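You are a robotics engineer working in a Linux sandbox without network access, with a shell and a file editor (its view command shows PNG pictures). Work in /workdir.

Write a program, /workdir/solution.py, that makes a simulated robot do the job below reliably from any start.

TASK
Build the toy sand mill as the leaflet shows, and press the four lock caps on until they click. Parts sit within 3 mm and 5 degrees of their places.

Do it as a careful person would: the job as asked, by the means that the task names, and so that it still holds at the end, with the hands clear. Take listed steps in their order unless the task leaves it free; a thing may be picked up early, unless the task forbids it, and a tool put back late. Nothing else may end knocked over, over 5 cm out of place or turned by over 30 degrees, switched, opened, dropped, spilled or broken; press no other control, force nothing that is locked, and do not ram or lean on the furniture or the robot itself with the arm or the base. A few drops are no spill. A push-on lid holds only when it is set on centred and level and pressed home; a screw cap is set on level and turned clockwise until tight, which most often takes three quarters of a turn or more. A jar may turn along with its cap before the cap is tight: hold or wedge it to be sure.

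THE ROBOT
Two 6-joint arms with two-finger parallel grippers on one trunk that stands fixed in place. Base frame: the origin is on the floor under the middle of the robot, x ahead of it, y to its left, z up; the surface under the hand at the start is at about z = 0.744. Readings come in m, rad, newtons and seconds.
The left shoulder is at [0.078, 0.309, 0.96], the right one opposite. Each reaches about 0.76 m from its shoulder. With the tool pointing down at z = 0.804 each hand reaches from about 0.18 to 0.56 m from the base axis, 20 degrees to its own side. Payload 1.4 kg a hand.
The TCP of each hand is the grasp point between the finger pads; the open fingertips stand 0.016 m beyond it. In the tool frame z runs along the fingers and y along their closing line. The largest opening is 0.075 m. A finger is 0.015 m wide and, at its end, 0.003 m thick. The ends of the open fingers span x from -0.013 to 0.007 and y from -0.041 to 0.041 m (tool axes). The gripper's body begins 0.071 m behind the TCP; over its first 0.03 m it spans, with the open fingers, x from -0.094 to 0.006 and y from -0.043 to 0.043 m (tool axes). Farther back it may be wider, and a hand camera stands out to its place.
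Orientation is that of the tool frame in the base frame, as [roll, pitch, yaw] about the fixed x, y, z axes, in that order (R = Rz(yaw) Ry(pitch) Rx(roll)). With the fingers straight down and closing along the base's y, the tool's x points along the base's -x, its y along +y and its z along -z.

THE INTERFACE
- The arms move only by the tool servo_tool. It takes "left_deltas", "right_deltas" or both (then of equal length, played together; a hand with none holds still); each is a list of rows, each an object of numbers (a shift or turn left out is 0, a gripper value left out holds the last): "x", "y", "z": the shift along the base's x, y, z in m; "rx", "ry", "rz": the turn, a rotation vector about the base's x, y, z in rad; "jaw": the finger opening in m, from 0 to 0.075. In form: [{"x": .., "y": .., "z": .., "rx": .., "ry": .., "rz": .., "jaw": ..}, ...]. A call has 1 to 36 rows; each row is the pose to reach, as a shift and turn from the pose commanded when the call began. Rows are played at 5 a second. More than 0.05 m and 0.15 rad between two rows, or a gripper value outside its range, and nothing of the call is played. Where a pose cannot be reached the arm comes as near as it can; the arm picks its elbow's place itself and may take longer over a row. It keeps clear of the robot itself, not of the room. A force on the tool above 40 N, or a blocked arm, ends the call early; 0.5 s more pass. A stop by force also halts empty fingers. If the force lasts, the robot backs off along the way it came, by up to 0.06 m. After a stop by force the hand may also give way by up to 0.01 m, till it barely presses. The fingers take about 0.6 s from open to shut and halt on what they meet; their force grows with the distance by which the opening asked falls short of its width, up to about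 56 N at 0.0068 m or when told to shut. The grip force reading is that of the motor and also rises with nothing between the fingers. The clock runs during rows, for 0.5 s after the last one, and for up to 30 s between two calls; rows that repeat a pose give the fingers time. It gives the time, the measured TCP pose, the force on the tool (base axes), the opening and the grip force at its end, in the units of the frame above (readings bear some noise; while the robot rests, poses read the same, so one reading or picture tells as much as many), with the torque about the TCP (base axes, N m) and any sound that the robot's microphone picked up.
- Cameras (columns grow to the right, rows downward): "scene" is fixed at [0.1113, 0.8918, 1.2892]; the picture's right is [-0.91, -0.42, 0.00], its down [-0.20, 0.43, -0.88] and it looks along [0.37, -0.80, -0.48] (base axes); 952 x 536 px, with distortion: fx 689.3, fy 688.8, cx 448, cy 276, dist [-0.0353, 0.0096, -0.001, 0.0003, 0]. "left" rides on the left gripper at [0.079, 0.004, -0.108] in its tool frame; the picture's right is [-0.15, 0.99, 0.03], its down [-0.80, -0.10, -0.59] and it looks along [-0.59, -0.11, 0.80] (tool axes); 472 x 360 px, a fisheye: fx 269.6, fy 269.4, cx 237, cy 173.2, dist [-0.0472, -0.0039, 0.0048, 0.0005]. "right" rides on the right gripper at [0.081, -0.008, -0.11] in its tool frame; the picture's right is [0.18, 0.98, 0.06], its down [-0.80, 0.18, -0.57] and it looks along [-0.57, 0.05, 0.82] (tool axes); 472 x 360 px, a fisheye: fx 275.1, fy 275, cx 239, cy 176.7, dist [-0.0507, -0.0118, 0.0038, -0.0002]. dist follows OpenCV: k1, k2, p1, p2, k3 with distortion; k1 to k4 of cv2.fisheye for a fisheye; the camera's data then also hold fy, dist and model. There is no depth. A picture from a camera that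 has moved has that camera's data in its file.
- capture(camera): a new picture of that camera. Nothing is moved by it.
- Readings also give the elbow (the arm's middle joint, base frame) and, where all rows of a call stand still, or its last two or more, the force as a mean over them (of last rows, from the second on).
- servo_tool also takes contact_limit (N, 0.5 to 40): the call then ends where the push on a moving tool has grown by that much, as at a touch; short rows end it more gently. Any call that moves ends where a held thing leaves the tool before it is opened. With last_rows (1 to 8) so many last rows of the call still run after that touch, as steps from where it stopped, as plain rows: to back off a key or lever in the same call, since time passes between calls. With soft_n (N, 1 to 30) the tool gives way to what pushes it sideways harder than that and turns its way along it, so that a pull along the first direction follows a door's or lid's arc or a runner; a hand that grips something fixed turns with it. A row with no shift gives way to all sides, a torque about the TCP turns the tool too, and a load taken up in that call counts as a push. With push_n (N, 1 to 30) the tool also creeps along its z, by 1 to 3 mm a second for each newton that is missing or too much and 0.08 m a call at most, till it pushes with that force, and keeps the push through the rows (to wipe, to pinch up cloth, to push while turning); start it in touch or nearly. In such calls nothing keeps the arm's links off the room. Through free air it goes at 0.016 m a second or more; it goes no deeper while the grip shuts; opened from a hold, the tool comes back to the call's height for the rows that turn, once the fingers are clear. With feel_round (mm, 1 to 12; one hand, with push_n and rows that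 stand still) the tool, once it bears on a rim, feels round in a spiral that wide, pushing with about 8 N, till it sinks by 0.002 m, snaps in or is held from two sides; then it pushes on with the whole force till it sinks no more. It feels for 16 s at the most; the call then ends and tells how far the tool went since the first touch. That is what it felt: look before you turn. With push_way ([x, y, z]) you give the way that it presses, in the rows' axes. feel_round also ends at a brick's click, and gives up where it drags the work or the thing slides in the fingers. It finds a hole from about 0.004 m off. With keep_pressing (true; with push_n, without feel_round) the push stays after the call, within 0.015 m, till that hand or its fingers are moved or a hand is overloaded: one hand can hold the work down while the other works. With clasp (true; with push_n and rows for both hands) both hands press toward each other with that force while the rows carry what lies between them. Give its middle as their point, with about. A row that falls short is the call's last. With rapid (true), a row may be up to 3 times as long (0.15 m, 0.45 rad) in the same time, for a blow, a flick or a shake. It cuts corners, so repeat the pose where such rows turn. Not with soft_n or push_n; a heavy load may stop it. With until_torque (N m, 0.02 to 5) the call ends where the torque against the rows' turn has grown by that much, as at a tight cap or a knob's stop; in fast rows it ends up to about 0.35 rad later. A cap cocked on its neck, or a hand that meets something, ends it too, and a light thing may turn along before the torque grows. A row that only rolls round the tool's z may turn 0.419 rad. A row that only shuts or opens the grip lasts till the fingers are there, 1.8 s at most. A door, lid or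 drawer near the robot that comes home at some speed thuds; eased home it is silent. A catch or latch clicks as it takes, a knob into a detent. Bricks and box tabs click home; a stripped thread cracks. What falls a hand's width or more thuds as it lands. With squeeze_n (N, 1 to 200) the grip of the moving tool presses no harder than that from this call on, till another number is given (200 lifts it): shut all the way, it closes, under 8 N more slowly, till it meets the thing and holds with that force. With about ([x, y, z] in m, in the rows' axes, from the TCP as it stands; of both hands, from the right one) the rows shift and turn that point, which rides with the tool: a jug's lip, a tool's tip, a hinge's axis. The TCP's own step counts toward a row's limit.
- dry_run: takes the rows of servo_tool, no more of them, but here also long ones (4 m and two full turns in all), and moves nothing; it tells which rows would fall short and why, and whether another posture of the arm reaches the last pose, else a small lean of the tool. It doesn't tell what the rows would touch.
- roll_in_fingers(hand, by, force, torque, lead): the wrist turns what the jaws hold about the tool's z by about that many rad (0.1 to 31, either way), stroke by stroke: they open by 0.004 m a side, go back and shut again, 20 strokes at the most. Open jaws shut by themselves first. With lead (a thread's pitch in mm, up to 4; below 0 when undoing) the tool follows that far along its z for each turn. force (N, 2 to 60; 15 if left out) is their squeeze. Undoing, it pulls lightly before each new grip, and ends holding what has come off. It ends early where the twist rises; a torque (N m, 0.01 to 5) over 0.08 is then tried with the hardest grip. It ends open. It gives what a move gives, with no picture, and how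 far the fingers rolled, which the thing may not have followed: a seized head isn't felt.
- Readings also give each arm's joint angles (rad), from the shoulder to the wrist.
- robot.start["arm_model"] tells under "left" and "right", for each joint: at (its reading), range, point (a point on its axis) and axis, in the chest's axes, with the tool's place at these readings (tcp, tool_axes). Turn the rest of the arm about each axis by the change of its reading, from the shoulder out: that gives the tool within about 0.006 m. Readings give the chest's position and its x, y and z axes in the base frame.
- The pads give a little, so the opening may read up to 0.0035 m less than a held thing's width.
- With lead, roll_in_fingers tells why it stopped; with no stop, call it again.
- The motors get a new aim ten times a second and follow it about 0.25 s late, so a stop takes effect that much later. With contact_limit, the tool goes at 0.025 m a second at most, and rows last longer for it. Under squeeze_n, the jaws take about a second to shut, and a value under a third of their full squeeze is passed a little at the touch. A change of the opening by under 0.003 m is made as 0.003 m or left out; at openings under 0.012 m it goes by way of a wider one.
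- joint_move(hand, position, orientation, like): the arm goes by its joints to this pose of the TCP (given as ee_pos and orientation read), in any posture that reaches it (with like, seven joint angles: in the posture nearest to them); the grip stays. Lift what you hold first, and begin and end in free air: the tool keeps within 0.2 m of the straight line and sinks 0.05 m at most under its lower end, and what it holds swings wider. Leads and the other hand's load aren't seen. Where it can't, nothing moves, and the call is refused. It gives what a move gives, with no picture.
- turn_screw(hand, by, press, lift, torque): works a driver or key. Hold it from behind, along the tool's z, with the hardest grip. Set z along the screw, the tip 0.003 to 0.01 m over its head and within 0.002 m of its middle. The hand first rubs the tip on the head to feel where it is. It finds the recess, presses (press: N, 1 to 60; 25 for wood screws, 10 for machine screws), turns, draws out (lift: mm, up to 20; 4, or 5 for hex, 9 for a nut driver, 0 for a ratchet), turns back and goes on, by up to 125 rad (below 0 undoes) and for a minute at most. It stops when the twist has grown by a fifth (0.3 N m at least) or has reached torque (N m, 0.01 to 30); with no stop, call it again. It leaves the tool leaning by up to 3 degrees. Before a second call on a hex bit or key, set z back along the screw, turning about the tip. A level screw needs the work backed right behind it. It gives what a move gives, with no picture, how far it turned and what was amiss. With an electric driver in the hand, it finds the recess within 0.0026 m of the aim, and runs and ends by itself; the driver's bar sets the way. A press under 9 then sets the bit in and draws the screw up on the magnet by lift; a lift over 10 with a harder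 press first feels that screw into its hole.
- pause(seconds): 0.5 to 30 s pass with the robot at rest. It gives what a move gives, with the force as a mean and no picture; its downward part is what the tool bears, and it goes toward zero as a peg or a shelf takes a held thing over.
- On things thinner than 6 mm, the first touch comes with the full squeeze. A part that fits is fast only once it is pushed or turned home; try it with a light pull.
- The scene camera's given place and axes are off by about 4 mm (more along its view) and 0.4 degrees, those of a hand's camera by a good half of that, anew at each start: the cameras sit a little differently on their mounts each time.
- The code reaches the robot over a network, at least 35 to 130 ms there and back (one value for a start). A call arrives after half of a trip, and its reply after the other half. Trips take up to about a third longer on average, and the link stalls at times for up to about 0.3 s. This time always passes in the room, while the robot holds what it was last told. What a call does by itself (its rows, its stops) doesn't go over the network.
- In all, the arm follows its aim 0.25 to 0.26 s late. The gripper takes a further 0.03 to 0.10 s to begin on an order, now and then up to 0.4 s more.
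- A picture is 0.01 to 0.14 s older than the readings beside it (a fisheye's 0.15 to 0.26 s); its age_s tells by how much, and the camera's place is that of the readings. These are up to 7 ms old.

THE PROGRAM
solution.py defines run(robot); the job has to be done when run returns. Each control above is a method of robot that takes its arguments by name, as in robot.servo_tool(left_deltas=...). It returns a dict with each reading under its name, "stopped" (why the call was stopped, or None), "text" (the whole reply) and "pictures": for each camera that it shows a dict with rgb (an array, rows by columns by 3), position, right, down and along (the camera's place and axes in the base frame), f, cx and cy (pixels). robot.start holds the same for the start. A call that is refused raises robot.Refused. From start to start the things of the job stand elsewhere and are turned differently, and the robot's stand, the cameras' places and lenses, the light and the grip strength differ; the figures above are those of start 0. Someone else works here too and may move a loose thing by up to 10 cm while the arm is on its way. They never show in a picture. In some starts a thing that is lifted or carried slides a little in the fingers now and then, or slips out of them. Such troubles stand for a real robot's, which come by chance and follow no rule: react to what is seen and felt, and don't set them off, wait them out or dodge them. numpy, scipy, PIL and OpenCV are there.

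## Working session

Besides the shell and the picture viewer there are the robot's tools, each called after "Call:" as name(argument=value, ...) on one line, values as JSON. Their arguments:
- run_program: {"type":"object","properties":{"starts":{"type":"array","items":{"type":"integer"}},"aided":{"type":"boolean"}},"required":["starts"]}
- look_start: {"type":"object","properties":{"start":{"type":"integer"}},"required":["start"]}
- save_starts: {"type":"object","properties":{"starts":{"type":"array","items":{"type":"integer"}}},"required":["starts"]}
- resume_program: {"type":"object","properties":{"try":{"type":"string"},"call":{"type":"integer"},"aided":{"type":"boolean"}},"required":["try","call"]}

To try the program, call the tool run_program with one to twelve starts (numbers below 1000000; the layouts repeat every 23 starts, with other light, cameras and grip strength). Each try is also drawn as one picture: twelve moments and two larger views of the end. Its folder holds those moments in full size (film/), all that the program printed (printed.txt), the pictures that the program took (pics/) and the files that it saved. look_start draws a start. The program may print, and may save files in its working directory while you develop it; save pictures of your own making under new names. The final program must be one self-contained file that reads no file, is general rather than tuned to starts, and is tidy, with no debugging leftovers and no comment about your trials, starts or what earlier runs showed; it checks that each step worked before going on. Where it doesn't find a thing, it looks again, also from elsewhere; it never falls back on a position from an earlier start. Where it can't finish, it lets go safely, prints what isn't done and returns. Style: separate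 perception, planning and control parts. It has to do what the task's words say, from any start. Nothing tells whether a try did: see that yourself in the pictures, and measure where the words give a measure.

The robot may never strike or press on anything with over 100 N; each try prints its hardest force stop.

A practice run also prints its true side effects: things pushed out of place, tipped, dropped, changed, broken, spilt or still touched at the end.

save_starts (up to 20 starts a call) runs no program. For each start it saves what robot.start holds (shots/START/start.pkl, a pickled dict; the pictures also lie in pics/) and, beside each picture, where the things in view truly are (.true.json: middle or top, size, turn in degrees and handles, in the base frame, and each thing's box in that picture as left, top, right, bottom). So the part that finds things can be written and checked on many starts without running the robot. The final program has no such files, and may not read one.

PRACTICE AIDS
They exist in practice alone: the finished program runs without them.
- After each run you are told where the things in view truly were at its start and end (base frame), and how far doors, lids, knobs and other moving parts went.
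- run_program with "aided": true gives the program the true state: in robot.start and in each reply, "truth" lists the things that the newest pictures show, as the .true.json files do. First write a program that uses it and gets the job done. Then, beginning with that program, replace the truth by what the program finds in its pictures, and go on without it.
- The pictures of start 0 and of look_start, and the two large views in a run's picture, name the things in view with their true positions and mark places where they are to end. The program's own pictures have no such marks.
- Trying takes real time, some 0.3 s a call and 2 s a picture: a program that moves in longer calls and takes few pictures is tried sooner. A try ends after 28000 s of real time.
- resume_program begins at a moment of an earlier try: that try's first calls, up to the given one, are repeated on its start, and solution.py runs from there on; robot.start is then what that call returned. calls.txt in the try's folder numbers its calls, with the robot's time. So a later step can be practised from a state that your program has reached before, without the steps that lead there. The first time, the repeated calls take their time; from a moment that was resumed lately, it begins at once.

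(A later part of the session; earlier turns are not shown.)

```bash
cd /workdir && cat src/c_vision.py
```

```text
# ======================================================================================
# Perception: pictures, colours and edges
# ======================================================================================

PAINT = {"base": "blue", "short": "red", "sieve": "red", "small": "orange", "tall": "green", "big": "yellow",
         "hopper": "yellow", "cap": "purple", "deck": "white"}
# Range of hue in degrees, usual chroma, and usual chroma distance from the table top.
COLOURS = {"blue": (195, 246, (-0.41, -0.33), 0.75), "red": (-25, 27, (0.68, 0.08), 0.48),
           "orange": (2, 36, (0.6, 0.22), 0.38), "yellow": (33, 66, (0.47, 0.49), 0.38),
           "green": (80, 160, (-0.19, 0.45), 0.48), "purple": (250, 325, (0.06, -0.42), 0.58)}
USUAL_TABLE = np.array([0.2, 0.16])


def chroma(rgb):
    """Hue and saturation as a point in the plane."""
    r, g, b = rgb[..., 0], rgb[..., 1], rgb[..., 2]
    top = np.maximum(np.maximum(r, g), b) + 6
    return np.stack([(r - (g + b) / 2) / top, (g - b) * 0.866 / top], -1)


def likeness(colours, paint, table):
    """How much chroma values look like a paint rather than like the table, from 0 to 1."""
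    if paint == "white":
        way = unit(np.array([0.04, 0.03]) - table)
        near = np.clip((0.24 - np.linalg.norm(colours - (table + 0.18 * way), axis=-1)) / 0.08, 0, 1)
        return near * np.clip(((colours - table) @ way - 0.05) / 0.06, 0, 1)
    low, high, usual, contrast = COLOURS[paint]
    hue = np.degrees(np.arctan2(colours[..., 1], colours[..., 0]))
    inside = (high - low) / 2 - np.abs(wrap(hue - (low + high) / 2, 360))
    strength = (colours - table) @ unit(usual - table) / contrast
    return np.clip(0.5 + inside / 8, 0, 1) * np.clip((strength - 0.3) / 0.4, 0, 1)


class Picture:
    """A picture, its lens, and the arms' postures when it was taken."""

    def __init__(self, name, data, postures):
        self.name, self.postures = name, dict(postures)
        self.rgb = np.ascontiguousarray(data["rgb"])
        self.height, self.width = self.rgb.shape[:2]
        self.focal = np.array([data["f"], data.get("fy", data["f"])], float)
        self.middle = np.array([data["cx"], data["cy"]], float)
        self.dist = np.array(data.get("dist", np.zeros(5)), float)
        self.fisheye = data.get("model") == "fisheye"
        u, _, vt = np.linalg.svd(np.array([data["right"], data["down"], data["along"]], float).T)
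        self.stated = self.camera = pose(data["position"], u @ vt)
        self.table = USUAL_TABLE
        self.matches = {}

    def project(self, points):
        k = self.dist
        if self.fisheye:
            r = np.hypot(points[:, 0], points[:, 1]) + 1e-12
            angle = np.arctan2(r, points[:, 2])
            a = np.minimum(angle, 1.3) ** 2
            flat = points[:, :2] * (angle * (1 + a * (k[0] + a * (k[1] + a * (k[2] + a * k[3])))) / r)[:, None]
        else:
            x, y = (points[:, :2] / np.maximum(points[:, 2:], 1e-3)).T
            a = np.minimum(x * x + y * y, 1.5)
            gain = 1 + a * (k[0] + a * (k[1] + a * k[4]))
            flat = np.c_[x * gain + 2 * k[2] * x * y + k[3] * (a + 2 * x * x),
                         y * gain + k[2] * (a + 2 * y * y) + 2 * k[3] * x * y]
        return flat * self.focal + self.middle

    def rays(self, pixels):
        flat = (np.asarray(pixels, float) - self.middle) / self.focal
        k = self.dist
        if self.fisheye:
            r = np.hypot(flat[:, 0], flat[:, 1]) + 1e-12
            angle = r
            for _ in range(6):
                a = np.minimum(angle, 1.3) ** 2
                angle = r / (1 + a * (k[0] + a * (k[1] + a * (k[2] + a * k[3]))))
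            return np.c_[flat * (np.sin(angle) / r)[:, None], np.cos(angle)]
        guess = np.c_[flat, np.ones(len(flat))]
        for _ in range(4):
            guess[:, :2] += flat - (self.project(guess) - self.middle) / self.focal
        return unit(guess)

    def locate(self, points):
        """Pixels of points in the room."""
        return self.project(apply(inverse(self.camera), points))

    def inside(self, pixels, margin=3):
        u, v = pixels[..., 0], pixels[..., 1]
        ok = (u > margin) & (v > margin) & (u < self.width - 1 - margin) & (v < self.height - 1 - margin)
        if self.fisheye:
            ok &= np.hypot(u - self.middle[0], v - self.middle[1]) < 0.94 * self.focal[0] - margin
        return ok

    def sample(self, pixels):
        return cv2.remap(self.rgb, pixels.astype(np.float32), None, cv2.INTER_LINEAR,
                         borderMode=cv2.BORDER_REPLICATE).astype(np.float32)

    def learn_table(self, height):
        x, y = np.meshgrid(np.arange(0.27, 0.68, 0.015), np.arange(-0.5, 0.5, 0.015))
        pixels = self.locate(level(np.c_[x.ravel(), y.ravel()], height))
        rgb = self.sample(pixels[None])[0][self.inside(pixels)]
        colours = chroma(rgb)
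        plausible = (np.linalg.norm(colours - USUAL_TABLE, axis=1) < 0.19) & (rgb.max(1) > 100)
        if plausible.sum() > 60:
            self.table = np.median(colours[plausible], 0)

    def shows(self, part):
        """True or False where the picture tells whether the part is where it is believed to be, else None."""
        count, share = self.matches.get(part, (0, 0.0))
        return None if count < 10 else bool(share >= 0.55)


def first_hits(bodies, rays):
    """Index of and distance to the nearest body on each ray. A body is (kind, pose in the camera, scale)."""
    def cone(to, radius):
        reach = to @ to - radius ** 2
        return math.sqrt(reach) if reach > 0 else -np.inf

    which, depth = np.full(len(rays), -1), np.full(len(rays), np.inf)
    for index, (kind, T, scale) in enumerate(bodies):
        shape = SHAPES[kind]
        eye = -T[:3, :3].T @ T[:3, 3] / scale
        near = np.flatnonzero(rays @ (T[:3, :3] @ (shape.centre - eye)) > cone(shape.centre - eye, shape.radius))
        if not len(near):
            continue
        local = rays[near] @ T[:3, :3]
        for piece in shape.pieces:
            some = np.flatnonzero(local @ (piece.centre - eye) > cone(piece.centre - eye, piece.radius))
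            if not len(some):
                continue
            height = piece.planes[:, :3] @ eye + piece.planes[:, 3]
            front = height > 0
            if not front.any():
                continue
            nearness = (piece.planes[:, :3] / -height[:, None]) @ local[some].T
            enter, leave = nearness[front].min(0), nearness[~front].max(0)
            hit = (enter > 0) & (enter >= leave)
            rows, distance = near[some[hit]], scale / enter[hit]
            closer = distance < depth[rows]
            which[rows[closer]], depth[rows[closer]] = index, distance[closer]
    return which, depth


def loops(shape, eye):
    """The closed outlines of a shape as seen from a point, each with its wall's depth if it is a mark, else -1."""
    for piece in shape.pieces:
        if piece.edged:
            way = piece.centre - eye
            way /= math.sqrt(way @ way)
            side = skew(way)[:, 2 if abs(way[2]) < 0.9 else 0]
            seen = (piece.corners - eye) @ np.array([side, skew(way) @ side, way]).T
            if seen[:, 2].min() > 0.005:
                flat = (seen[:, :2] / seen[:, 2:]).astype(np.float32)
                yield piece.corners[cv2.convexHull(flat, clockwise=False, returnPoints=False)[:, 0]], -1
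    yield from (mark for mark in shape.marks if eye[2] > mark[0][0, 2])


class Outline:
    """Points on the visible outlines of some bodies, each with its outward direction in the picture."""

    def __init__(self, picture, bodies, wanted, spacing=3.0):
        rows = [(np.zeros(0, int), np.zeros(0)) + (np.zeros((0, 3)),) * 4]
        for index in wanted:
            kind, T, scale = bodies[index]
            for local, ahead, wall in self.trace(picture, SHAPES[kind], T, scale, spacing):
                rows.append((np.full(len(local), index), np.full(len(local), wall), local,
                             *(apply(T, p * scale) for p in (local, ahead, local - max(wall, 0) / 2 * EZ))))
        self.body, wall, self.local, self.point, ahead, below = (np.concatenate(c) for c in zip(*rows))
        self.pixel, self.is_mark = picture.project(self.point), wall >= 0
        along = unit(picture.project(ahead) - self.pixel)
        self.normal = np.c_[along[:, 1], -along[:, 0]]
        # Where a mark's wall shows, the light decides whether its top or its foot makes the edge.
        self.vague = np.maximum(((picture.project(below) - self.pixel) * self.normal).sum(1), 0)
        walled = self.vague > 0
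        self.local[walled, 2] -= wall[walled] / 2
        self.point[walled], self.pixel[walled] = below[walled], picture.project(below[walled])
        self.keep(picture.inside(self.pixel, 4) & (self.point[:, 2] > 0.01))
        self.keep(self.visible(picture, bodies))

    @staticmethod
    def trace(picture, shape, T, scale, spacing):
        centre = apply(T, shape.centre * scale)
        size = 1.2 * shape.radius / np.linalg.norm(centre) * picture.focal[0]
        if not picture.inside(picture.project(centre[None]), -size)[0]:
            return
        eye = -T[:3, :3].T @ T[:3, 3] / scale
        for loop, wall in loops(shape, eye):
            loop = np.concatenate([loop, loop[:1]])
            length = np.linalg.norm(np.diff(unit(loop - eye), axis=0), axis=1) * picture.focal[0] + 1e-9
            ends = np.cumsum(length)
            count = max(int(ends[-1] / spacing), 4)
            at = (np.arange(count) + 0.5) * ends[-1] / count
            k = np.searchsorted(ends, at)
            pace = (loop[k + 1] - loop[k]) / length[k, None]
            local = loop[k + 1] - pace * (ends[k] - at)[:, None]
            yield local, local + 0.05 * pace, wall

    def visible(self, picture, bodies):
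        """Which points are neither hidden nor in front of something of the same colour."""
        offsets = np.array([-3.0, -0.8, 1.0, 3.0])
        probes = self.pixel + self.normal * offsets[:, None, None]
        which, depth = (a.reshape(4, -1) for a in first_hits(bodies, picture.rays(probes.reshape(-1, 2))))
        paints = np.array([PAINT.get(b[0], "dark").replace("orange", "red") for b in bodies] + [""])
        distance = np.linalg.norm(self.point, axis=1)
        own = (which[1] == self.body) & ((which[0] == self.body) | (depth[0] > distance))
        clear = ((paints[which[2:]] != paints[self.body]) & (depth[2:] > distance - 0.006)).all(0)
        on_face = (depth > distance - 0.002 - 4 * np.abs(offsets[:, None]) * distance / picture.focal[0]).all(0)
        on_tip = (paints[self.body] != "dark") | (self.local[:, 2] > np.where(self.local[:, 0] < -0.01, -0.02, -0.008))
        return own & on_tip & np.where(self.is_mark, on_face, clear)

    def keep(self, mask):
        for name, value in list(vars(self).items()):
            setattr(self, name, value[mask])

    def profiles(self, picture, offsets):
        spots = self.pixel[:, None] + self.normal[:, None] * offsets[..., None]
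        along = np.c_[-self.normal[:, 1], self.normal[:, 0]][:, None] * 0.6
        return (picture.sample(spots + along) + picture.sample(spots - along)) / 2

    def seek(self, picture, bodies, reach):
        """Find each point's edge within its reach (pixels): its weight, and the plane of sight that holds it."""
        self.weight, self.plane = np.zeros(0), np.zeros((0, 3))
        if not len(self.body):
            return
        paints = np.array([PAINT.get(b[0], "dark") for b in bodies])[self.body]
        rough, clearness = self.colour_step(picture, paints, reach + self.vague)
        found, steepness = self.steepest(picture, rough, (paints != "dark") & (paints != "white"))
        edge = self.pixel + self.normal * found[:, None]
        self.weight = np.clip((clearness - 0.2) / 0.3, 0, 1) * np.clip(steepness / 6, 0, 1) * picture.inside(edge)
        beside = edge + np.c_[-self.normal[:, 1], self.normal[:, 0]] * 0.5
        self.plane = unit(np.cross(picture.rays(beside), picture.rays(edge)))
        self.plane *= picture.focal[0] / np.linalg.norm(self.point, axis=1, keepdims=True)

    def colour_step(self, picture, paints, reach):
        """Where along each normal the body's colour ends, and how clearly."""
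        half = int(math.ceil(reach.max()))
        offsets = np.arange(-half - 3.0, half + 4.0)
        rgb = self.profiles(picture, offsets[None])
        like = np.zeros(rgb.shape[:2])
        for paint in np.unique(paints):
            some = rgb[paints == paint]
            if paint == "dark":
                light = some.max(2)
                value = np.clip(1.5 - (light - np.minimum(light.min(1, keepdims=True), 100)) / 35, 0, 1)
            else:
                value = likeness(chroma(some), paint, picture.table)
            if paint == "white":
                light = np.log(some.min(2) + 8)
                brightest = ndimage.maximum_filter1d(light * (value > 0.5), 9, axis=1)
                value *= np.clip(1.15 + (light - brightest) / 0.35, 0, 1)
            like[paints == paint] = value
        steps = ndimage.correlate1d(like, np.array([1, 1, 1, 0, -1, -1, -1]) / 3, axis=1)[:, 3:-3]
        share = offsets[3:-3] / reach[:, None]
        best = (steps * (1 - 0.5 * share ** 2) - 9 * (np.abs(share) > 1)).argmax(1)
        return offsets[3:-3][best], steps[np.arange(len(best)), best]

    def steepest(self, picture, rough, coloured):
        """The edge to a fraction of a pixel. On coloured bodies, mere shading counts for little."""
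        offsets = np.arange(-8, 9) * 0.5
        rgb = self.profiles(picture, rough[:, None] + offsets)
        own = rgb[:, 2:5].mean(1)
        change, shade = rgb[:, -5:-2].mean(1) - own, unit(own)
        change -= 0.75 * coloured[:, None] * shade * (change * shade).sum(1, keepdims=True)
        signal = np.einsum("nkc,nc->nk", rgb, unit(change))
        slope = signal[:, 2:] - signal[:, :-2]
        window = slope[:, 3:-3].argmax(1)[:, None] + np.arange(7)
        slope = np.take_along_axis(slope, window, 1)
        mass = np.maximum(slope - 0.4 * slope[:, 3:4], 0) + 1e-6
        return rough + (mass * offsets[1:-1][window]).sum(1) / mass.sum(1), slope[:, 3]

    def equations(self, index, T, scale, swell, spread):
        """One body's residuals in pixels, their slopes by its twist, scale and swell, their weights for a robust
        fit with this spread, and how well each point is matched."""
        own = self.body == index
        arm = self.local[own] @ T[:3, :3].T
        point, plane = arm * scale + T[:3, 3], self.plane[own]
        slopes = np.c_[plane, np.cross(point, plane), (plane * arm).sum(1), np.ones(len(point))]
        residual, vague = (plane * point).sum(1) + swell, self.vague[own]
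        weight = self.weight[own] / (spread ** 2 + residual ** 2 + (3 * vague) ** 2)
        return residual, slopes, weight, self.weight[own] * (np.abs(residual) < 2.2 * spread + vague)

    def common_shift(self, picture, bodies, reach):
        """Take as the edges the one shift of the whole picture that puts the outlines best on their colours."""
        paints = np.array([PAINT.get(b[0], "dark") for b in bodies])[self.body]
        colours = chroma(cv2.blur(picture.rgb, (5, 5)).astype(np.float32))
        steps = np.arange(-reach, reach + 1, 2.5)
        shifts = np.stack(np.meshgrid(steps, steps), -1).reshape(-1, 1, 2)
        score = -4 * (shifts[:, 0] ** 2).sum(1) / reach ** 2
        for paint in set(paints) & set(COLOURS):
            like = likeness(colours, paint, picture.table).astype(np.float32)
            for sign in (1, -1):
                spots = (self.pixel - sign * 3.5 * self.normal)[paints == paint] + shifts
                score += sign * cv2.remap(like, spots.astype(np.float32), None, cv2.INTER_NEAREST,
                                          borderMode=cv2.BORDER_REPLICATE).sum(1)
        self.pixel = self.pixel + shifts[score.argmax()] * (paints != "dark")[:, None]
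```

```bash
cd /workdir && cat src/d_world.py
```

```text
# ======================================================================================
# Perception: one Kalman filter over the parts, the cameras and the arms' true geometry
# ======================================================================================

Posture = collections.namedtuple("Posture", "joints lag gap gripping")


class Guess:
    """A pose, with the slopes of its twist by the filter's state."""

    def __init__(self, T, slopes):
        self.T, self.slopes = T, slopes

    def __matmul__(self, other):
        if isinstance(other, Guess):
            return Guess(self.T @ other.T, self.slopes + adjoint(self.T) @ other.slopes)
        return Guess(self.T @ other, self.slopes)

    def inverse(self):
        T = inverse(self.T)
        return Guess(T, -adjoint(T) @ self.slopes)


class Node:
    """An uncertain pose: six numbers of the state shift it and turn it about a pivot."""

    def __init__(self, world, T, sigmas):
        self.world, self.index = world, world.allot(sigmas)
        self.reference, self.pivot = T, T[:3, 3]

    def reset(self, T, sigmas, pivot=None):
        self.reference, self.pivot = T, T[:3, 3] if pivot is None else np.asarray(pivot, float)
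        self.world.x[self.index] = 0
        self.world.P[self.index] = self.world.P[:, self.index] = 0
        self.loosen(sigmas)

    def loosen(self, sigmas):
        self.world.P[self.index, self.index] += np.square(sigmas)

    def guess(self):
        x = self.world.x[self.index]
        slopes = np.zeros((6, len(self.world.x)))
        slopes[:, self.index] = adjoint(pose(self.pivot + x[:3]))
        return Guess(pose(self.pivot + x[:3], rot(x[3:])) @ shifted(self.reference, -self.pivot), slopes)


class ArmModel:
    """Where the tool truly is for given joint readings: offsets, sag, backlash and a wandering rest."""

    TERMS = np.array([[0.025, 0.02, 0.02, 0.055, 0.05, 0.06],       # offset
                      [0.004, 0.006, 0.006, 0.006, 0.006, 0.003],   # gain
                      [0, 0.0015, 0.0015, 0.002, 0.002, 0],         # sag per N m
                      [0, 0.002, 0.002, 0.002, 0.002, 0],           # backlash taken up by weight
                      [0.002, 0.0015, 0.0015, 0.002, 0.002, 0.002]])  # backlash taken up by friction
    WANDER = np.array([0.0013, 0.0012, 0.0015, 0.002, 0.002, 0.002])
    MASSES = np.array([1.5, 1.0, 0.47, 0.4, 0.7])

    def __init__(self, world, kinematics, mount):
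        self.world, self.kin, self.stated_mount = world, kinematics, mount
        self.terms, self.wander = world.allot(self.TERMS.ravel()), world.allot(self.WANDER)
        self.stand = Node(world, pose(kinematics.origin), [0.012, 0.012, 0.008, 0.012, 0.015, 0])
        self.flange = Node(world, np.eye(4), [0.0015, 0.001, 0.002, 0.004, 0.004, 0])
        self.mount = Node(world, mount, [0.002] * 3 + [0.004] * 3)

    def weight_torques(self, q):
        _, points, axes = self.kin.chain(q)
        centres = np.vstack([(points[1:5] + points[2:]) / 2, points[5] + 0.08 * axes[5]])
        moments = np.array([self.MASSES[max(j - 1, 0):] @ (centres[max(j - 1, 0):] - points[j]) for j in range(6)])
        return 9.81 * (moments[:, 0] * axes[:, 1] - moments[:, 1] * axes[:, 0])

    def corrected(self, q, lag):
        torques = self.weight_torques(q)
        features = np.array([np.ones(6), q - [0, 0.4, 1.4, 1, 0, 0], torques - [0, 6, 5, 0, 0, 0],
                             np.tanh(torques / [1, 0.3, 0.3, 0.08, 0.08, 1]), lag])
        x = self.world.x
        return q + (features * x[self.terms].reshape(-1, 6)).sum(0) + x[self.wander], features

    def footing(self):
        return self.stand.guess() @ pose(-self.kin.origin)

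    def tool(self, q, lag=np.zeros(6)):
        q, features = self.corrected(q, lag)
        T, points, axes = self.kin.chain(q)
        twists = np.vstack([np.cross(points, axes).T, axes.T])
        slopes = np.zeros((6, len(self.world.x)))
        slopes[:, self.terms] = np.tile(twists, len(features)) * features.ravel()
        slopes[:, self.wander] = twists
        return self.footing() @ Guess(T, slopes) @ self.flange.guess()

    def rough_joints(self, T):
        """Joint readings for one true tool pose or a stack of them, good to a few mm."""
        q = self.kin.inverse(inverse(self.footing().T) @ T @ inverse(self.flange.guess().T))
        return q - self.world.x[self.terms[:6]]

    def joints_for(self, T, lag=np.zeros(6)):
        q = self.rough_joints(T)
        return 2 * q + self.world.x[self.terms[:6]] - self.corrected(q, lag)[0]


class Part:
    """A part of the kit. Its holder is None on the table, a hand's name, or the part that it sits on."""

    def __init__(self, kind, node):
        self.kind, self.node, self.shape = kind, node, SHAPES[kind]
        self.holder, self.known, self.built = None, False, False

    def play(self):
        """How far it may have moved unnoticed."""
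        if self.holder in HANDS:
            return np.array([0.0015, 0.0005, 0.0015, 0.02, 0.04, 0.02])
        if self.holder is None:
            lean = 0.04 if self.kind in WHEELS else 0.002
            return np.array([0.002, 0.002, 0.0001, lean, lean, 0.03])
        return np.array([0.0006, 0.0006, 0.001, 0.012, 0.3 if self.kind in WHEELS else 0.012, 0.012])


class World:
    SIZE = 208
    BLUR = {"yellow": 0.3, "orange": 0.25, "dark": 0.5}

    def __init__(self, start):
        self.x, self.P, self.used = np.zeros(self.SIZE), np.zeros((self.SIZE, self.SIZE)), 0
        self.table = Node(self, pose([0, 0, 0.742]), [0, 0, 0.008, 0, 0, 0])
        self.size_index = self.allot([0.025])[0]
        self.swell = dict(zip(("scene",) + HANDS, self.allot([0.15] * 3)))
        self.x[list(self.swell.values())] = -0.18
        stated = {name: Picture(name, data, {}).stated for name, data in start["pictures"].items()}
        self.scene = Node(self, stated["scene"], [0.005] * 3 + [0.008] * 3)
        self.arms = {h: ArmModel(self, Kinematics(h, start), inverse(read_pose(start, h)) @ stated[h]) for h in HANDS}
        self.parts = [Part(kind, Node(self, np.eye(4), [0] * 6)) for kind, count in KIT.items() for _ in range(count)]
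        self.base = self.parts[0]
        self.postures, self.table_tints, self.first_doubt = {}, {}, self.P.copy()

    def allot(self, sigmas):
        index = np.arange(self.used, self.used + len(sigmas))
        self.P[index, index] = np.square(sigmas)
        self.used += len(sigmas)
        return index

    @property
    def scale(self):
        return 1 + self.x[self.size_index]

    @property
    def table_height(self):
        return self.table.guess().T[2, 3]

    def known(self):
        return [part for part in self.parts if part.known]

    def frame(self, holder, cache=None):
        cache = {} if cache is None else cache
        if holder not in cache:
            if holder is None:
                cache[holder] = self.table.guess()
            elif holder in HANDS:
                cache[holder] = self.arms[holder].tool(*self.postures[holder][:2])
            else:
                cache[holder] = self.frame(holder.holder, cache) @ holder.node.guess()
        return cache[holder]

    def where(self, thing):
        """Pose of a part or of a hand's tool."""
        return self.frame(thing).T

    def attach(self, part, holder, T, doubt=1.0, pivot=None):
        """From now on the part rides on this holder, at about this pose in the room."""
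        local = inverse(self.where(holder)) @ T
        part.holder, part.known = holder, True
        part.node.reset(local, part.play() * doubt, pivot)

    def lay(self, part, T, doubt=2.0):
        """Take the part to rest on the table, turned like this pose."""
        lowest = apply(T, part.shape.corners * self.scale)[:, 2].min()
        free = 8 if part.kind in WHEELS or T[2, 2] < 0.95 else 1
        self.attach(part, None, shifted(T, EZ * (self.table_height - lowest)),
                    np.array([doubt, doubt, free, min(free, 3), min(free, 3), doubt]))

    def advance(self, postures):
        """Take in new readings; what the arm models don't explain changes as the joints move."""
        for hand, posture in postures.items():
            travel = np.abs(posture.joints - self.postures.get(hand, posture).joints)
            kept = np.exp(-travel / 0.12 - min(travel.max() / 0.04, 0.1))
            index = self.arms[hand].wander
            self.x[index] *= kept
            self.P[index] *= kept[:, None]
            self.P[:, index] *= kept
            self.P[index, index] += (1 - kept ** 2) * ArmModel.WANDER ** 2
        self.postures = dict(postures)

    def view(self, picture):
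        """The camera's pose, and each body's owner, kind and pose in the camera."""
        cache = {}
        if picture.name == "scene":
            camera = self.scene.guess()
        else:
            camera = self.frame(picture.name, cache) @ self.arms[picture.name].mount.guess()
        eye = camera.inverse()
        things = [(part, part.kind, eye @ self.frame(part, cache)) for part in self.known()]
        for hand, posture in self.postures.items():
            tool = eye @ self.frame(hand, cache)
            things += [(hand, "finger+", tool @ pose(EY * posture.gap / 2)),
                       (hand, "finger-", tool @ pose(-EY * posture.gap / 2)), (None, "palm", tool)]
            if hand != picture.name:
                points = self.arms[hand].kin.chain(posture.joints)[1]
                things.append((None, "bracket", tool))
                for kind, a, b in zip(("link", "link", "wrist"), points[1:], points[2:]):
                    things.append((None, kind, eye @ pose(a, turning(EZ, b - a))))
        return camera.T, things

    def bodies(self, things):
        return [(kind, guess.T, self.scale if kind in KIT else 1.0) for _, kind, guess in things]

    def observe(self, picture, watched=()):
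        """Fit the state to a picture. Watched parts that don't match are sought in widening circles."""
        self.advance(picture.postures)
        picture.camera = self.view(picture)[0]
        picture.table = self.table_tints.get(picture.name, USUAL_TABLE)
        picture.learn_table(self.table_height)
        self.table_tints[picture.name] = picture.table
        x, P = self.x, self.P
        strikes = collections.Counter()
        for _ in range(5):
            self.x, self.P = x.copy(), P.copy()
            for part, count in strikes.items():
                part.node.loosen(part.play() * (0, 1, 3.5, 0)[count])
            posterior, misfits = self.fit(picture, [part for part in strikes if strikes[part] == 3])
            odd = [part for part, misfit in misfits.items() if strikes[part] < 3
                   and (misfit > 22 or ((part in watched or strikes[part]) and picture.shows(part) is False))]
            if not odd:
                break
            strikes.update(odd)
        self.P = posterior
        for part in strikes:
            if strikes[part] == 3:
                picture.matches[part] = (picture.matches.get(part, (0,))[0], 0.0)

    def fit(self, picture, ignored):
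        """An iterated filter update on the edges. Gives the new covariance and each part's misfit."""
        prior, limit = self.x.copy(), None
        posterior, misfits = self.P, {}
        for _ in range(9):
            things = self.view(picture)[1]
            bodies = self.bodies(things)
            wanted = [i for i, (owner, _, _) in enumerate(things) if isinstance(owner, Part)
                      or (owner == picture.name and not self.postures[owner].gripping)]
            outline = Outline(picture, bodies, wanted)
            if not len(outline.body):
                break
            reach = self.reach(picture, outline, things)
            if limit is None:
                limit = min(reach.max(), 18.0)
                sure = np.percentile(np.append(reach[outline.body < len(self.known())], 50), 20)
                if sure > 14:
                    outline.common_shift(picture, bodies, min(1.5 * sure, 50))
            reach = np.clip(reach, 2.5, max(limit, 2.5))
            outline.seek(picture, bodies, reach)
            for again in range(2):
                things = self.view(picture)[1] if again else things
                H, g, misfits = self.normal_equations(picture, outline, things, reach, ignored)
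                posterior = np.linalg.solve(np.eye(self.SIZE) + self.P @ H, self.P)
                self.x = prior - posterior @ (g + H @ (prior - self.x))
            if limit <= 2.5:
                break
            limit /= 1.7
        picture.camera = self.view(picture)[0]
        return (posterior + posterior.T) / 2, misfits

    def reach(self, picture, outline, things):
        """How far from each outline point its edge may lie, in pixels."""
        reach = np.zeros(len(outline.body))
        across = (picture.rays(outline.pixel + outline.normal) - unit(outline.point)) * picture.focal[0] ** 2
        across /= np.linalg.norm(outline.point, axis=1, keepdims=True)
        slopes = np.c_[across, np.cross(outline.point, across)]
        for index in np.unique(outline.body):
            own, twist = outline.body == index, things[index][2].slopes
            variance = ((slopes[own] @ (twist @ self.P @ twist.T)) * slopes[own]).sum(1)
            reach[own] = 2.5 + 2.5 * np.sqrt(np.abs(variance))
        return reach

    def normal_equations(self, picture, outline, things, reach, ignored):
        H, g, misfits = np.zeros_like(self.P), np.zeros_like(self.x), {}
        swell = self.swell[picture.name]
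        picture.matches = {}
        for index in np.unique(outline.body):
            owner, kind, guess = things[index]
            is_part = kind in KIT
            residual, slopes, weight, matched = outline.equations(index, guess.T, self.scale if is_part else 1.0,
                                                                  self.x[swell], reach[outline.body == index] / 4)
            share = matched.mean()
            h, pull = slopes.T * weight @ slopes, slopes.T @ (weight * residual)
            damping = np.linalg.inv(np.eye(8) + h @ self.shared_error(picture, kind, guess.T))
            h, pull = damping @ h, damping @ pull
            chain = np.vstack([guess.slopes, np.zeros((2, self.SIZE))])
            chain[6, self.size_index] = chain[7, swell] = is_part
            trusted = share > 0.4 and len(residual) >= 6 and owner not in ignored
            if is_part:
                own = chain[:, owner.node.index] * owner.play()
                misfits[owner] = trusted * (pull @ own) @ np.linalg.solve(own.T @ h @ own + np.eye(6), pull @ own)
                picture.matches[owner] = (len(residual), share)
            if trusted:
                H += chain.T @ h @ chain
                g += chain.T @ pull
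        return H, g, misfits

    def shared_error(self, picture, kind, T):
        """Covariance of the error that all edges of one body have in common."""
        shape = SHAPES[kind]
        centre = apply(T, shape.centre)
        pixels = self.BLUR.get(PAINT.get(kind, "dark"), 0.15)
        shift = math.hypot(pixels * np.linalg.norm(centre) / picture.focal[0], 0.00007)
        about = np.eye(8)
        about[:6, :6] = adjoint(pose(centre))
        return about * np.square([shift] * 3 + [shift / shape.radius] * 3 + [0.001, pixels]) @ about.T

    def replay(self, pictures):
        """Estimate everything anew from these pictures, beginning at the present best guess."""
        now = self.postures
        self.P = self.first_doubt * 0.1
        for part in self.known():
            self.lay(part, self.where(part))
        for picture in pictures:
            self.observe(picture)
        self.advance(now)
        return self


# ======================================================================================
# Perception: finding parts on the table
# ======================================================================================

class Finder:
    """Looks for parts that aren't known yet in pictures whose cameras' poses are."""

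    def __init__(self, world, pictures):
        self.world, self.pictures = world, pictures
        self.likes, self.robot_bodies = [], []
        now = world.postures
        for picture in pictures:
            world.postures = picture.postures
            robot = [body for body in world.bodies(world.view(picture)[1]) if body[0] not in KIT]
            self.robot_bodies.append(robot)
            self.likes.append(self.colour_maps(picture, robot))
        world.postures = now

    @staticmethod
    def colour_maps(picture, robot):
        """At half size: how much each pixel looks like each paint, and how much like none."""
        size = (picture.width // 2, picture.height // 2)
        rgb = cv2.resize(picture.rgb, size, interpolation=cv2.INTER_AREA).astype(np.float32)
        pixels = np.stack(np.meshgrid(np.arange(1.5, picture.width, 4), np.arange(1.5, picture.height, 4)), -1)
        hidden = (first_hits(robot, picture.rays(pixels.reshape(-1, 2)))[0] >= 0).reshape(pixels.shape[:2])
        clear = cv2.resize((picture.inside(pixels, 0) & ~hidden).astype(np.float32), size) > 0.9
        colours = chroma(rgb)
        maps = {paint: likeness(colours, paint, picture.table) for paint in COLOURS}
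        maps["none"] = (1 - np.max(list(maps.values()), axis=0)) * clear
        maps["white"] = likeness(colours, "white", picture.table) * np.clip((rgb.min(2) - 60) / 30, 0, 1) * clear
        maps["table"] = maps["none"] * (np.linalg.norm(colours - picture.table, axis=-1) < 0.085) * (rgb.max(2) > 55)
        return {name: (255 * value).astype(np.uint8) for name, value in maps.items()}

    def votes(self, points, names):
        """For points in the room, the sums of some colour maps over the pictures."""
        total = np.zeros((len(names), len(points)))
        for picture, maps in zip(self.pictures, self.likes):
            pixels = picture.locate(points)
            seen = np.flatnonzero(picture.inside(pixels, 1))
            u, v = ((pixels[seen] + 0.5) / 2).astype(int).T
            total[:, seen] += np.array([maps[name][v, u] for name in names]) / 255
        return total

    def support(self, points, paint):
        """From -1.5 to 1: whether the pictures agree that there is something of this paint at the points."""
        own, bare = self.votes(points, (paint, "none"))
        bare = np.maximum(bare - own, 0) if paint == "white" else bare
        return (own - 1.5 * bare) / (own + bare + 0.7)

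    def bare_table(self, spots):
        """Whether the pictures show the table top at these spots (x, y)."""
        table, bare = self.votes(level(spots, self.world.table_height), ("table", "none"))
        return table > 0.6 * bare + 0.2

    def table_top(self):
        """Spots on the table top (x, y), each with its distance from the edge and from things that aren't parts."""
        x, y = np.meshgrid(np.arange(0.17, 0.8, 0.015), np.arange(-0.8, 0.8, 0.015))
        spots = np.c_[x.ravel(), y.ravel()]
        top = self.bare_table(spots)
        for height in (0.005, 0.04):
            top |= self.taken(level(spots, self.world.table_height + height), 0.02)
        inland = ndimage.distance_transform_edt(ndimage.binary_closing(top.reshape(x.shape), np.ones((3, 3)))) * 0.015
        return np.dstack([x, y, inland])[::2, ::2][inland[::2, ::2] > 0]

    def hot_spots(self, kind, height):
        """Separate places on the table where something of this kind's paint shows at this height."""
        x, y = np.meshgrid(np.arange(0.1, 0.92, 0.008), np.arange(-0.95, 0.95, 0.008))
        spots = level(np.c_[x.ravel(), y.ravel()], height)
        support = self.support(spots, PAINT[kind]).reshape(x.shape)
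        support = ndimage.uniform_filter(support, {"base": 13, "deck": 9, "hopper": 4, "sieve": 3}.get(kind, 1)).ravel()
        spots, support = spots[support > -0.6], support[support > -0.6]
        support[self.taken(spots, 0.004) | (self.votes(spots, [PAINT[kind]])[0] < 0.3)] = -9
        radius = SHAPES[kind].radius
        around = self.bare_table((spots[:, None, :2] + circle(radius + 0.012, 12)).reshape(-1, 2))
        doubt = np.maximum(0.65 - around.reshape(-1, 12).mean(1), 0)
        if kind == "deck":
            doubt += np.maximum(self.support(spots + 0.09 * EZ, "white") + 0.3, 0)
        support -= doubt
        for _ in range(5):
            if support.max(initial=-9) < -0.8:
                return
            best = support.argmax()
            support[np.linalg.norm(spots - spots[best], axis=1) < max(0.8 * radius, 0.018)] = -9
            yield spots[best] * [1, 1, 0], doubt[best]

    def candidates(self, kind, lean, count):
        """The most promising poses of a part that rests with this lean."""
        world, shape = self.world, SHAPES[kind]
        rest = pose(turn=rot(EX * lean))
        rest = shifted(rest, -apply(rest, shape.centre * world.scale))
        rest[2, 3] += world.table_height - apply(rest, shape.corners * world.scale)[:, 2].min()
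        probes = apply(rest, shape.spread(28, 0.002) * world.scale)
        core = shape.spread(200, 0.002)
        core = apply(rest, core[np.linalg.norm(core - shape.centre, axis=1).argmin()] * world.scale)
        upright = abs(math.sin(lean)) < 0.01
        yaws = [0.0] if kind in ROUND and upright else np.radians(np.arange(0, 180 if upright else 360, 12))
        turned = np.array([probes @ rot(EZ * yaw).T for yaw in yaws])
        grid = level(np.array(list(itertools.product(range(-2, 3), repeat=2))), 0)
        scored = []
        for spot, doubt in self.hot_spots(kind, core[2]):
            spots = np.tile(spot, (len(yaws), 1))
            for step in np.array([0.3, 0.15, 0.06]) * min(shape.radius, 0.055):
                points = spots[:, None, None] + step * grid[:, None] + turned[:, None]
                score = self.support(points.reshape(-1, 3), PAINT[kind]).reshape(points.shape[:3]).mean(2)
                spots = spots + step * grid[(score - 0.001 * (grid ** 2).sum(1)).argmax(1)]
            score = score.max(1)
            peaks = np.flatnonzero(score >= ndimage.maximum_filter1d(score, 5, mode="wrap"))
            peaks = peaks[np.argsort(-score[peaks])[:2]]
            scored += [(score[i] - doubt, spots[i], yaws[i]) for i in peaks if score[i] > -0.4]
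        twists = (0, math.pi / 2) if kind == "deck" else (0,)
        return [pose(spot, rot(EZ * (yaw + twist))) @ rest
                for _, spot, yaw in sorted(scored, key=lambda s: -s[0])[:count] for twist in twists]

    def taken(self, points, margin):
        return clearances(self.world, self.world.known(), points, margin + 0.001) < margin

    def refine(self, kind, T):
        """Slide and turn a pose onto the edges. Gives the pose, the share of matched edges and their number."""
        world = self.world
        centre = apply(T, SHAPES[kind].centre)
        others = [(part.kind, world.where(part)) for part in world.known()]
        views = []
        for picture, robot in zip(self.pictures, self.robot_bodies):
            eye = inverse(picture.camera)
            bodies = [(k, eye @ other, world.scale) for k, other in others] + robot
            if picture.inside(picture.locate(centre[None]))[0]:
                count = len(Outline(picture, [(kind, eye @ T, world.scale)] + bodies, [0]).body)
                views.append((count, picture, eye, bodies))
        views = sorted((v for v in views if v[0] >= 8), key=lambda v: -v[0])[:4]
        shares, matched = [0.0], 0.0
        for reach in (9.0, 5.0, 3.0, 3.0) if views else ():
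            H, g, shares, matched = np.diag([1e3, 1e3, 5.0]), np.zeros(3), [], 0.0
            for _, picture, eye, bodies in views:
                bodies = [(kind, eye @ T, world.scale)] + bodies
                outline = Outline(picture, bodies, [0])
                outline.seek(picture, bodies, reach)
                residual, slopes, weight, good = outline.equations(0, eye @ T, world.scale, -0.18, reach / 3.6)
                slopes = slopes[:, :6] @ adjoint(eye @ pose(T[:3, 3]))[:, [0, 1, 5]]
                shares.append(good.sum() / max(len(good), 1))
                matched += good.sum()
                H += slopes.T * weight @ slopes
                g += slopes.T @ (weight * residual)
            if np.mean(shares) < 0.3:
                break
            step = -np.linalg.solve(H, g)
            T = moved(T, np.array([step[0], step[1], 0, 0, 0, step[2]]))
        return T, float(np.mean(sorted(shares)[len(shares) // 3:])), matched

    def find(self, part, leans=(0.0,), least=0.62):
        """Try to make one part known."""
        best = (least, None)
        for lean in leans:
            for T in self.candidates(part.kind, lean, 5):
                T, share, matched = self.refine(part.kind, T)
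                inside = self.taken(apply(T, part.shape.spread(28, 0.002) * self.world.scale), -0.001).mean()
                if matched >= 18 and inside < 0.05:
                    best = max(best, (share, T), key=lambda b: b[0])
                if best[0] > 0.9 and part.kind != "deck":
                    break
        if best[1] is not None:
            self.world.lay(part, best[1])
        return part.known


def find_base(world, pictures):
    """Make the base known from the one picture that shows it best, and give that picture."""
    x, P, now = world.x.copy(), world.P.copy(), world.postures
    best = (45, None, None)
    for picture in pictures:
        picture.learn_table(world.table_height)
        for T in Finder(world, [picture]).candidates("base", 0.0, 2):
            world.lay(world.base, T, 6.0)
            world.observe(picture)
            count, share = picture.matches.get(world.base, (0, 0.0))
            if share > 0.8 and abs(world.scale - 1) < 0.08:
                best = max(best, (count * share ** 3, picture, T), key=lambda b: b[0])
            world.x, world.P, world.postures, world.base.known = x.copy(), P.copy(), now, False
            picture.camera = picture.stated
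        if best[0] > 90:
            break
    if best[1] is not None:
        world.lay(world.base, best[2], 6.0)
    return best[1]


def make_map(world, pictures):
    """Calibrate the cameras on the base, then find the other parts and calibrate on them too."""
    now = world.postures
    if not world.base.known:
        seed = find_base(world, pictures)
        if seed is None:
            return
        centre = world.where(world.base)[None, :3, 3]
        off_centre = lambda p: (p is not seed) * np.linalg.norm((p.locate(centre)[0] - p.middle) / p.focal + [0, 0.25])
        for picture in sorted(pictures, key=off_centre):
            x, P = world.x.copy(), world.P.copy()
            world.observe(picture)
            count, share = picture.matches.get(world.base, (0, 0.0))
            if count < 25 or share < 0.7:
                world.x, world.P = x, P
                picture.matches = {}
    for least in (0.7, 0.62):
        for picture in pictures:
            world.advance(picture.postures)
            if len(picture.matches) < 3:
                picture.camera = world.view(picture)[0]
        finder = Finder(world, pictures)
        for part in world.parts:
            if not part.known:
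                finder.find(part, least=least)
        world.replay(sorted(pictures, key=lambda p: p.name != "scene"))
        if len(world.known()) == len(world.parts):
            break
    world.advance(now)


def clearances(world, parts, points, far, poses=None):
    """Each point's distance from the nearest of these parts, up to a limit."""
    nearest, scale = np.full(len(points), float(far)), world.scale
    for part in parts:
        T = poses[part] if poses else world.where(part)
        middle = apply(T, part.shape.centre * scale)
        near = np.flatnonzero(((points - middle) ** 2).sum(1) < (part.shape.radius * scale + far) ** 2)
        if len(near):
            distance = part.shape.distance(apply(inverse(T), points[near]) / scale) * scale
            nearest[near] = np.minimum(nearest[near], distance)
    return nearest
```

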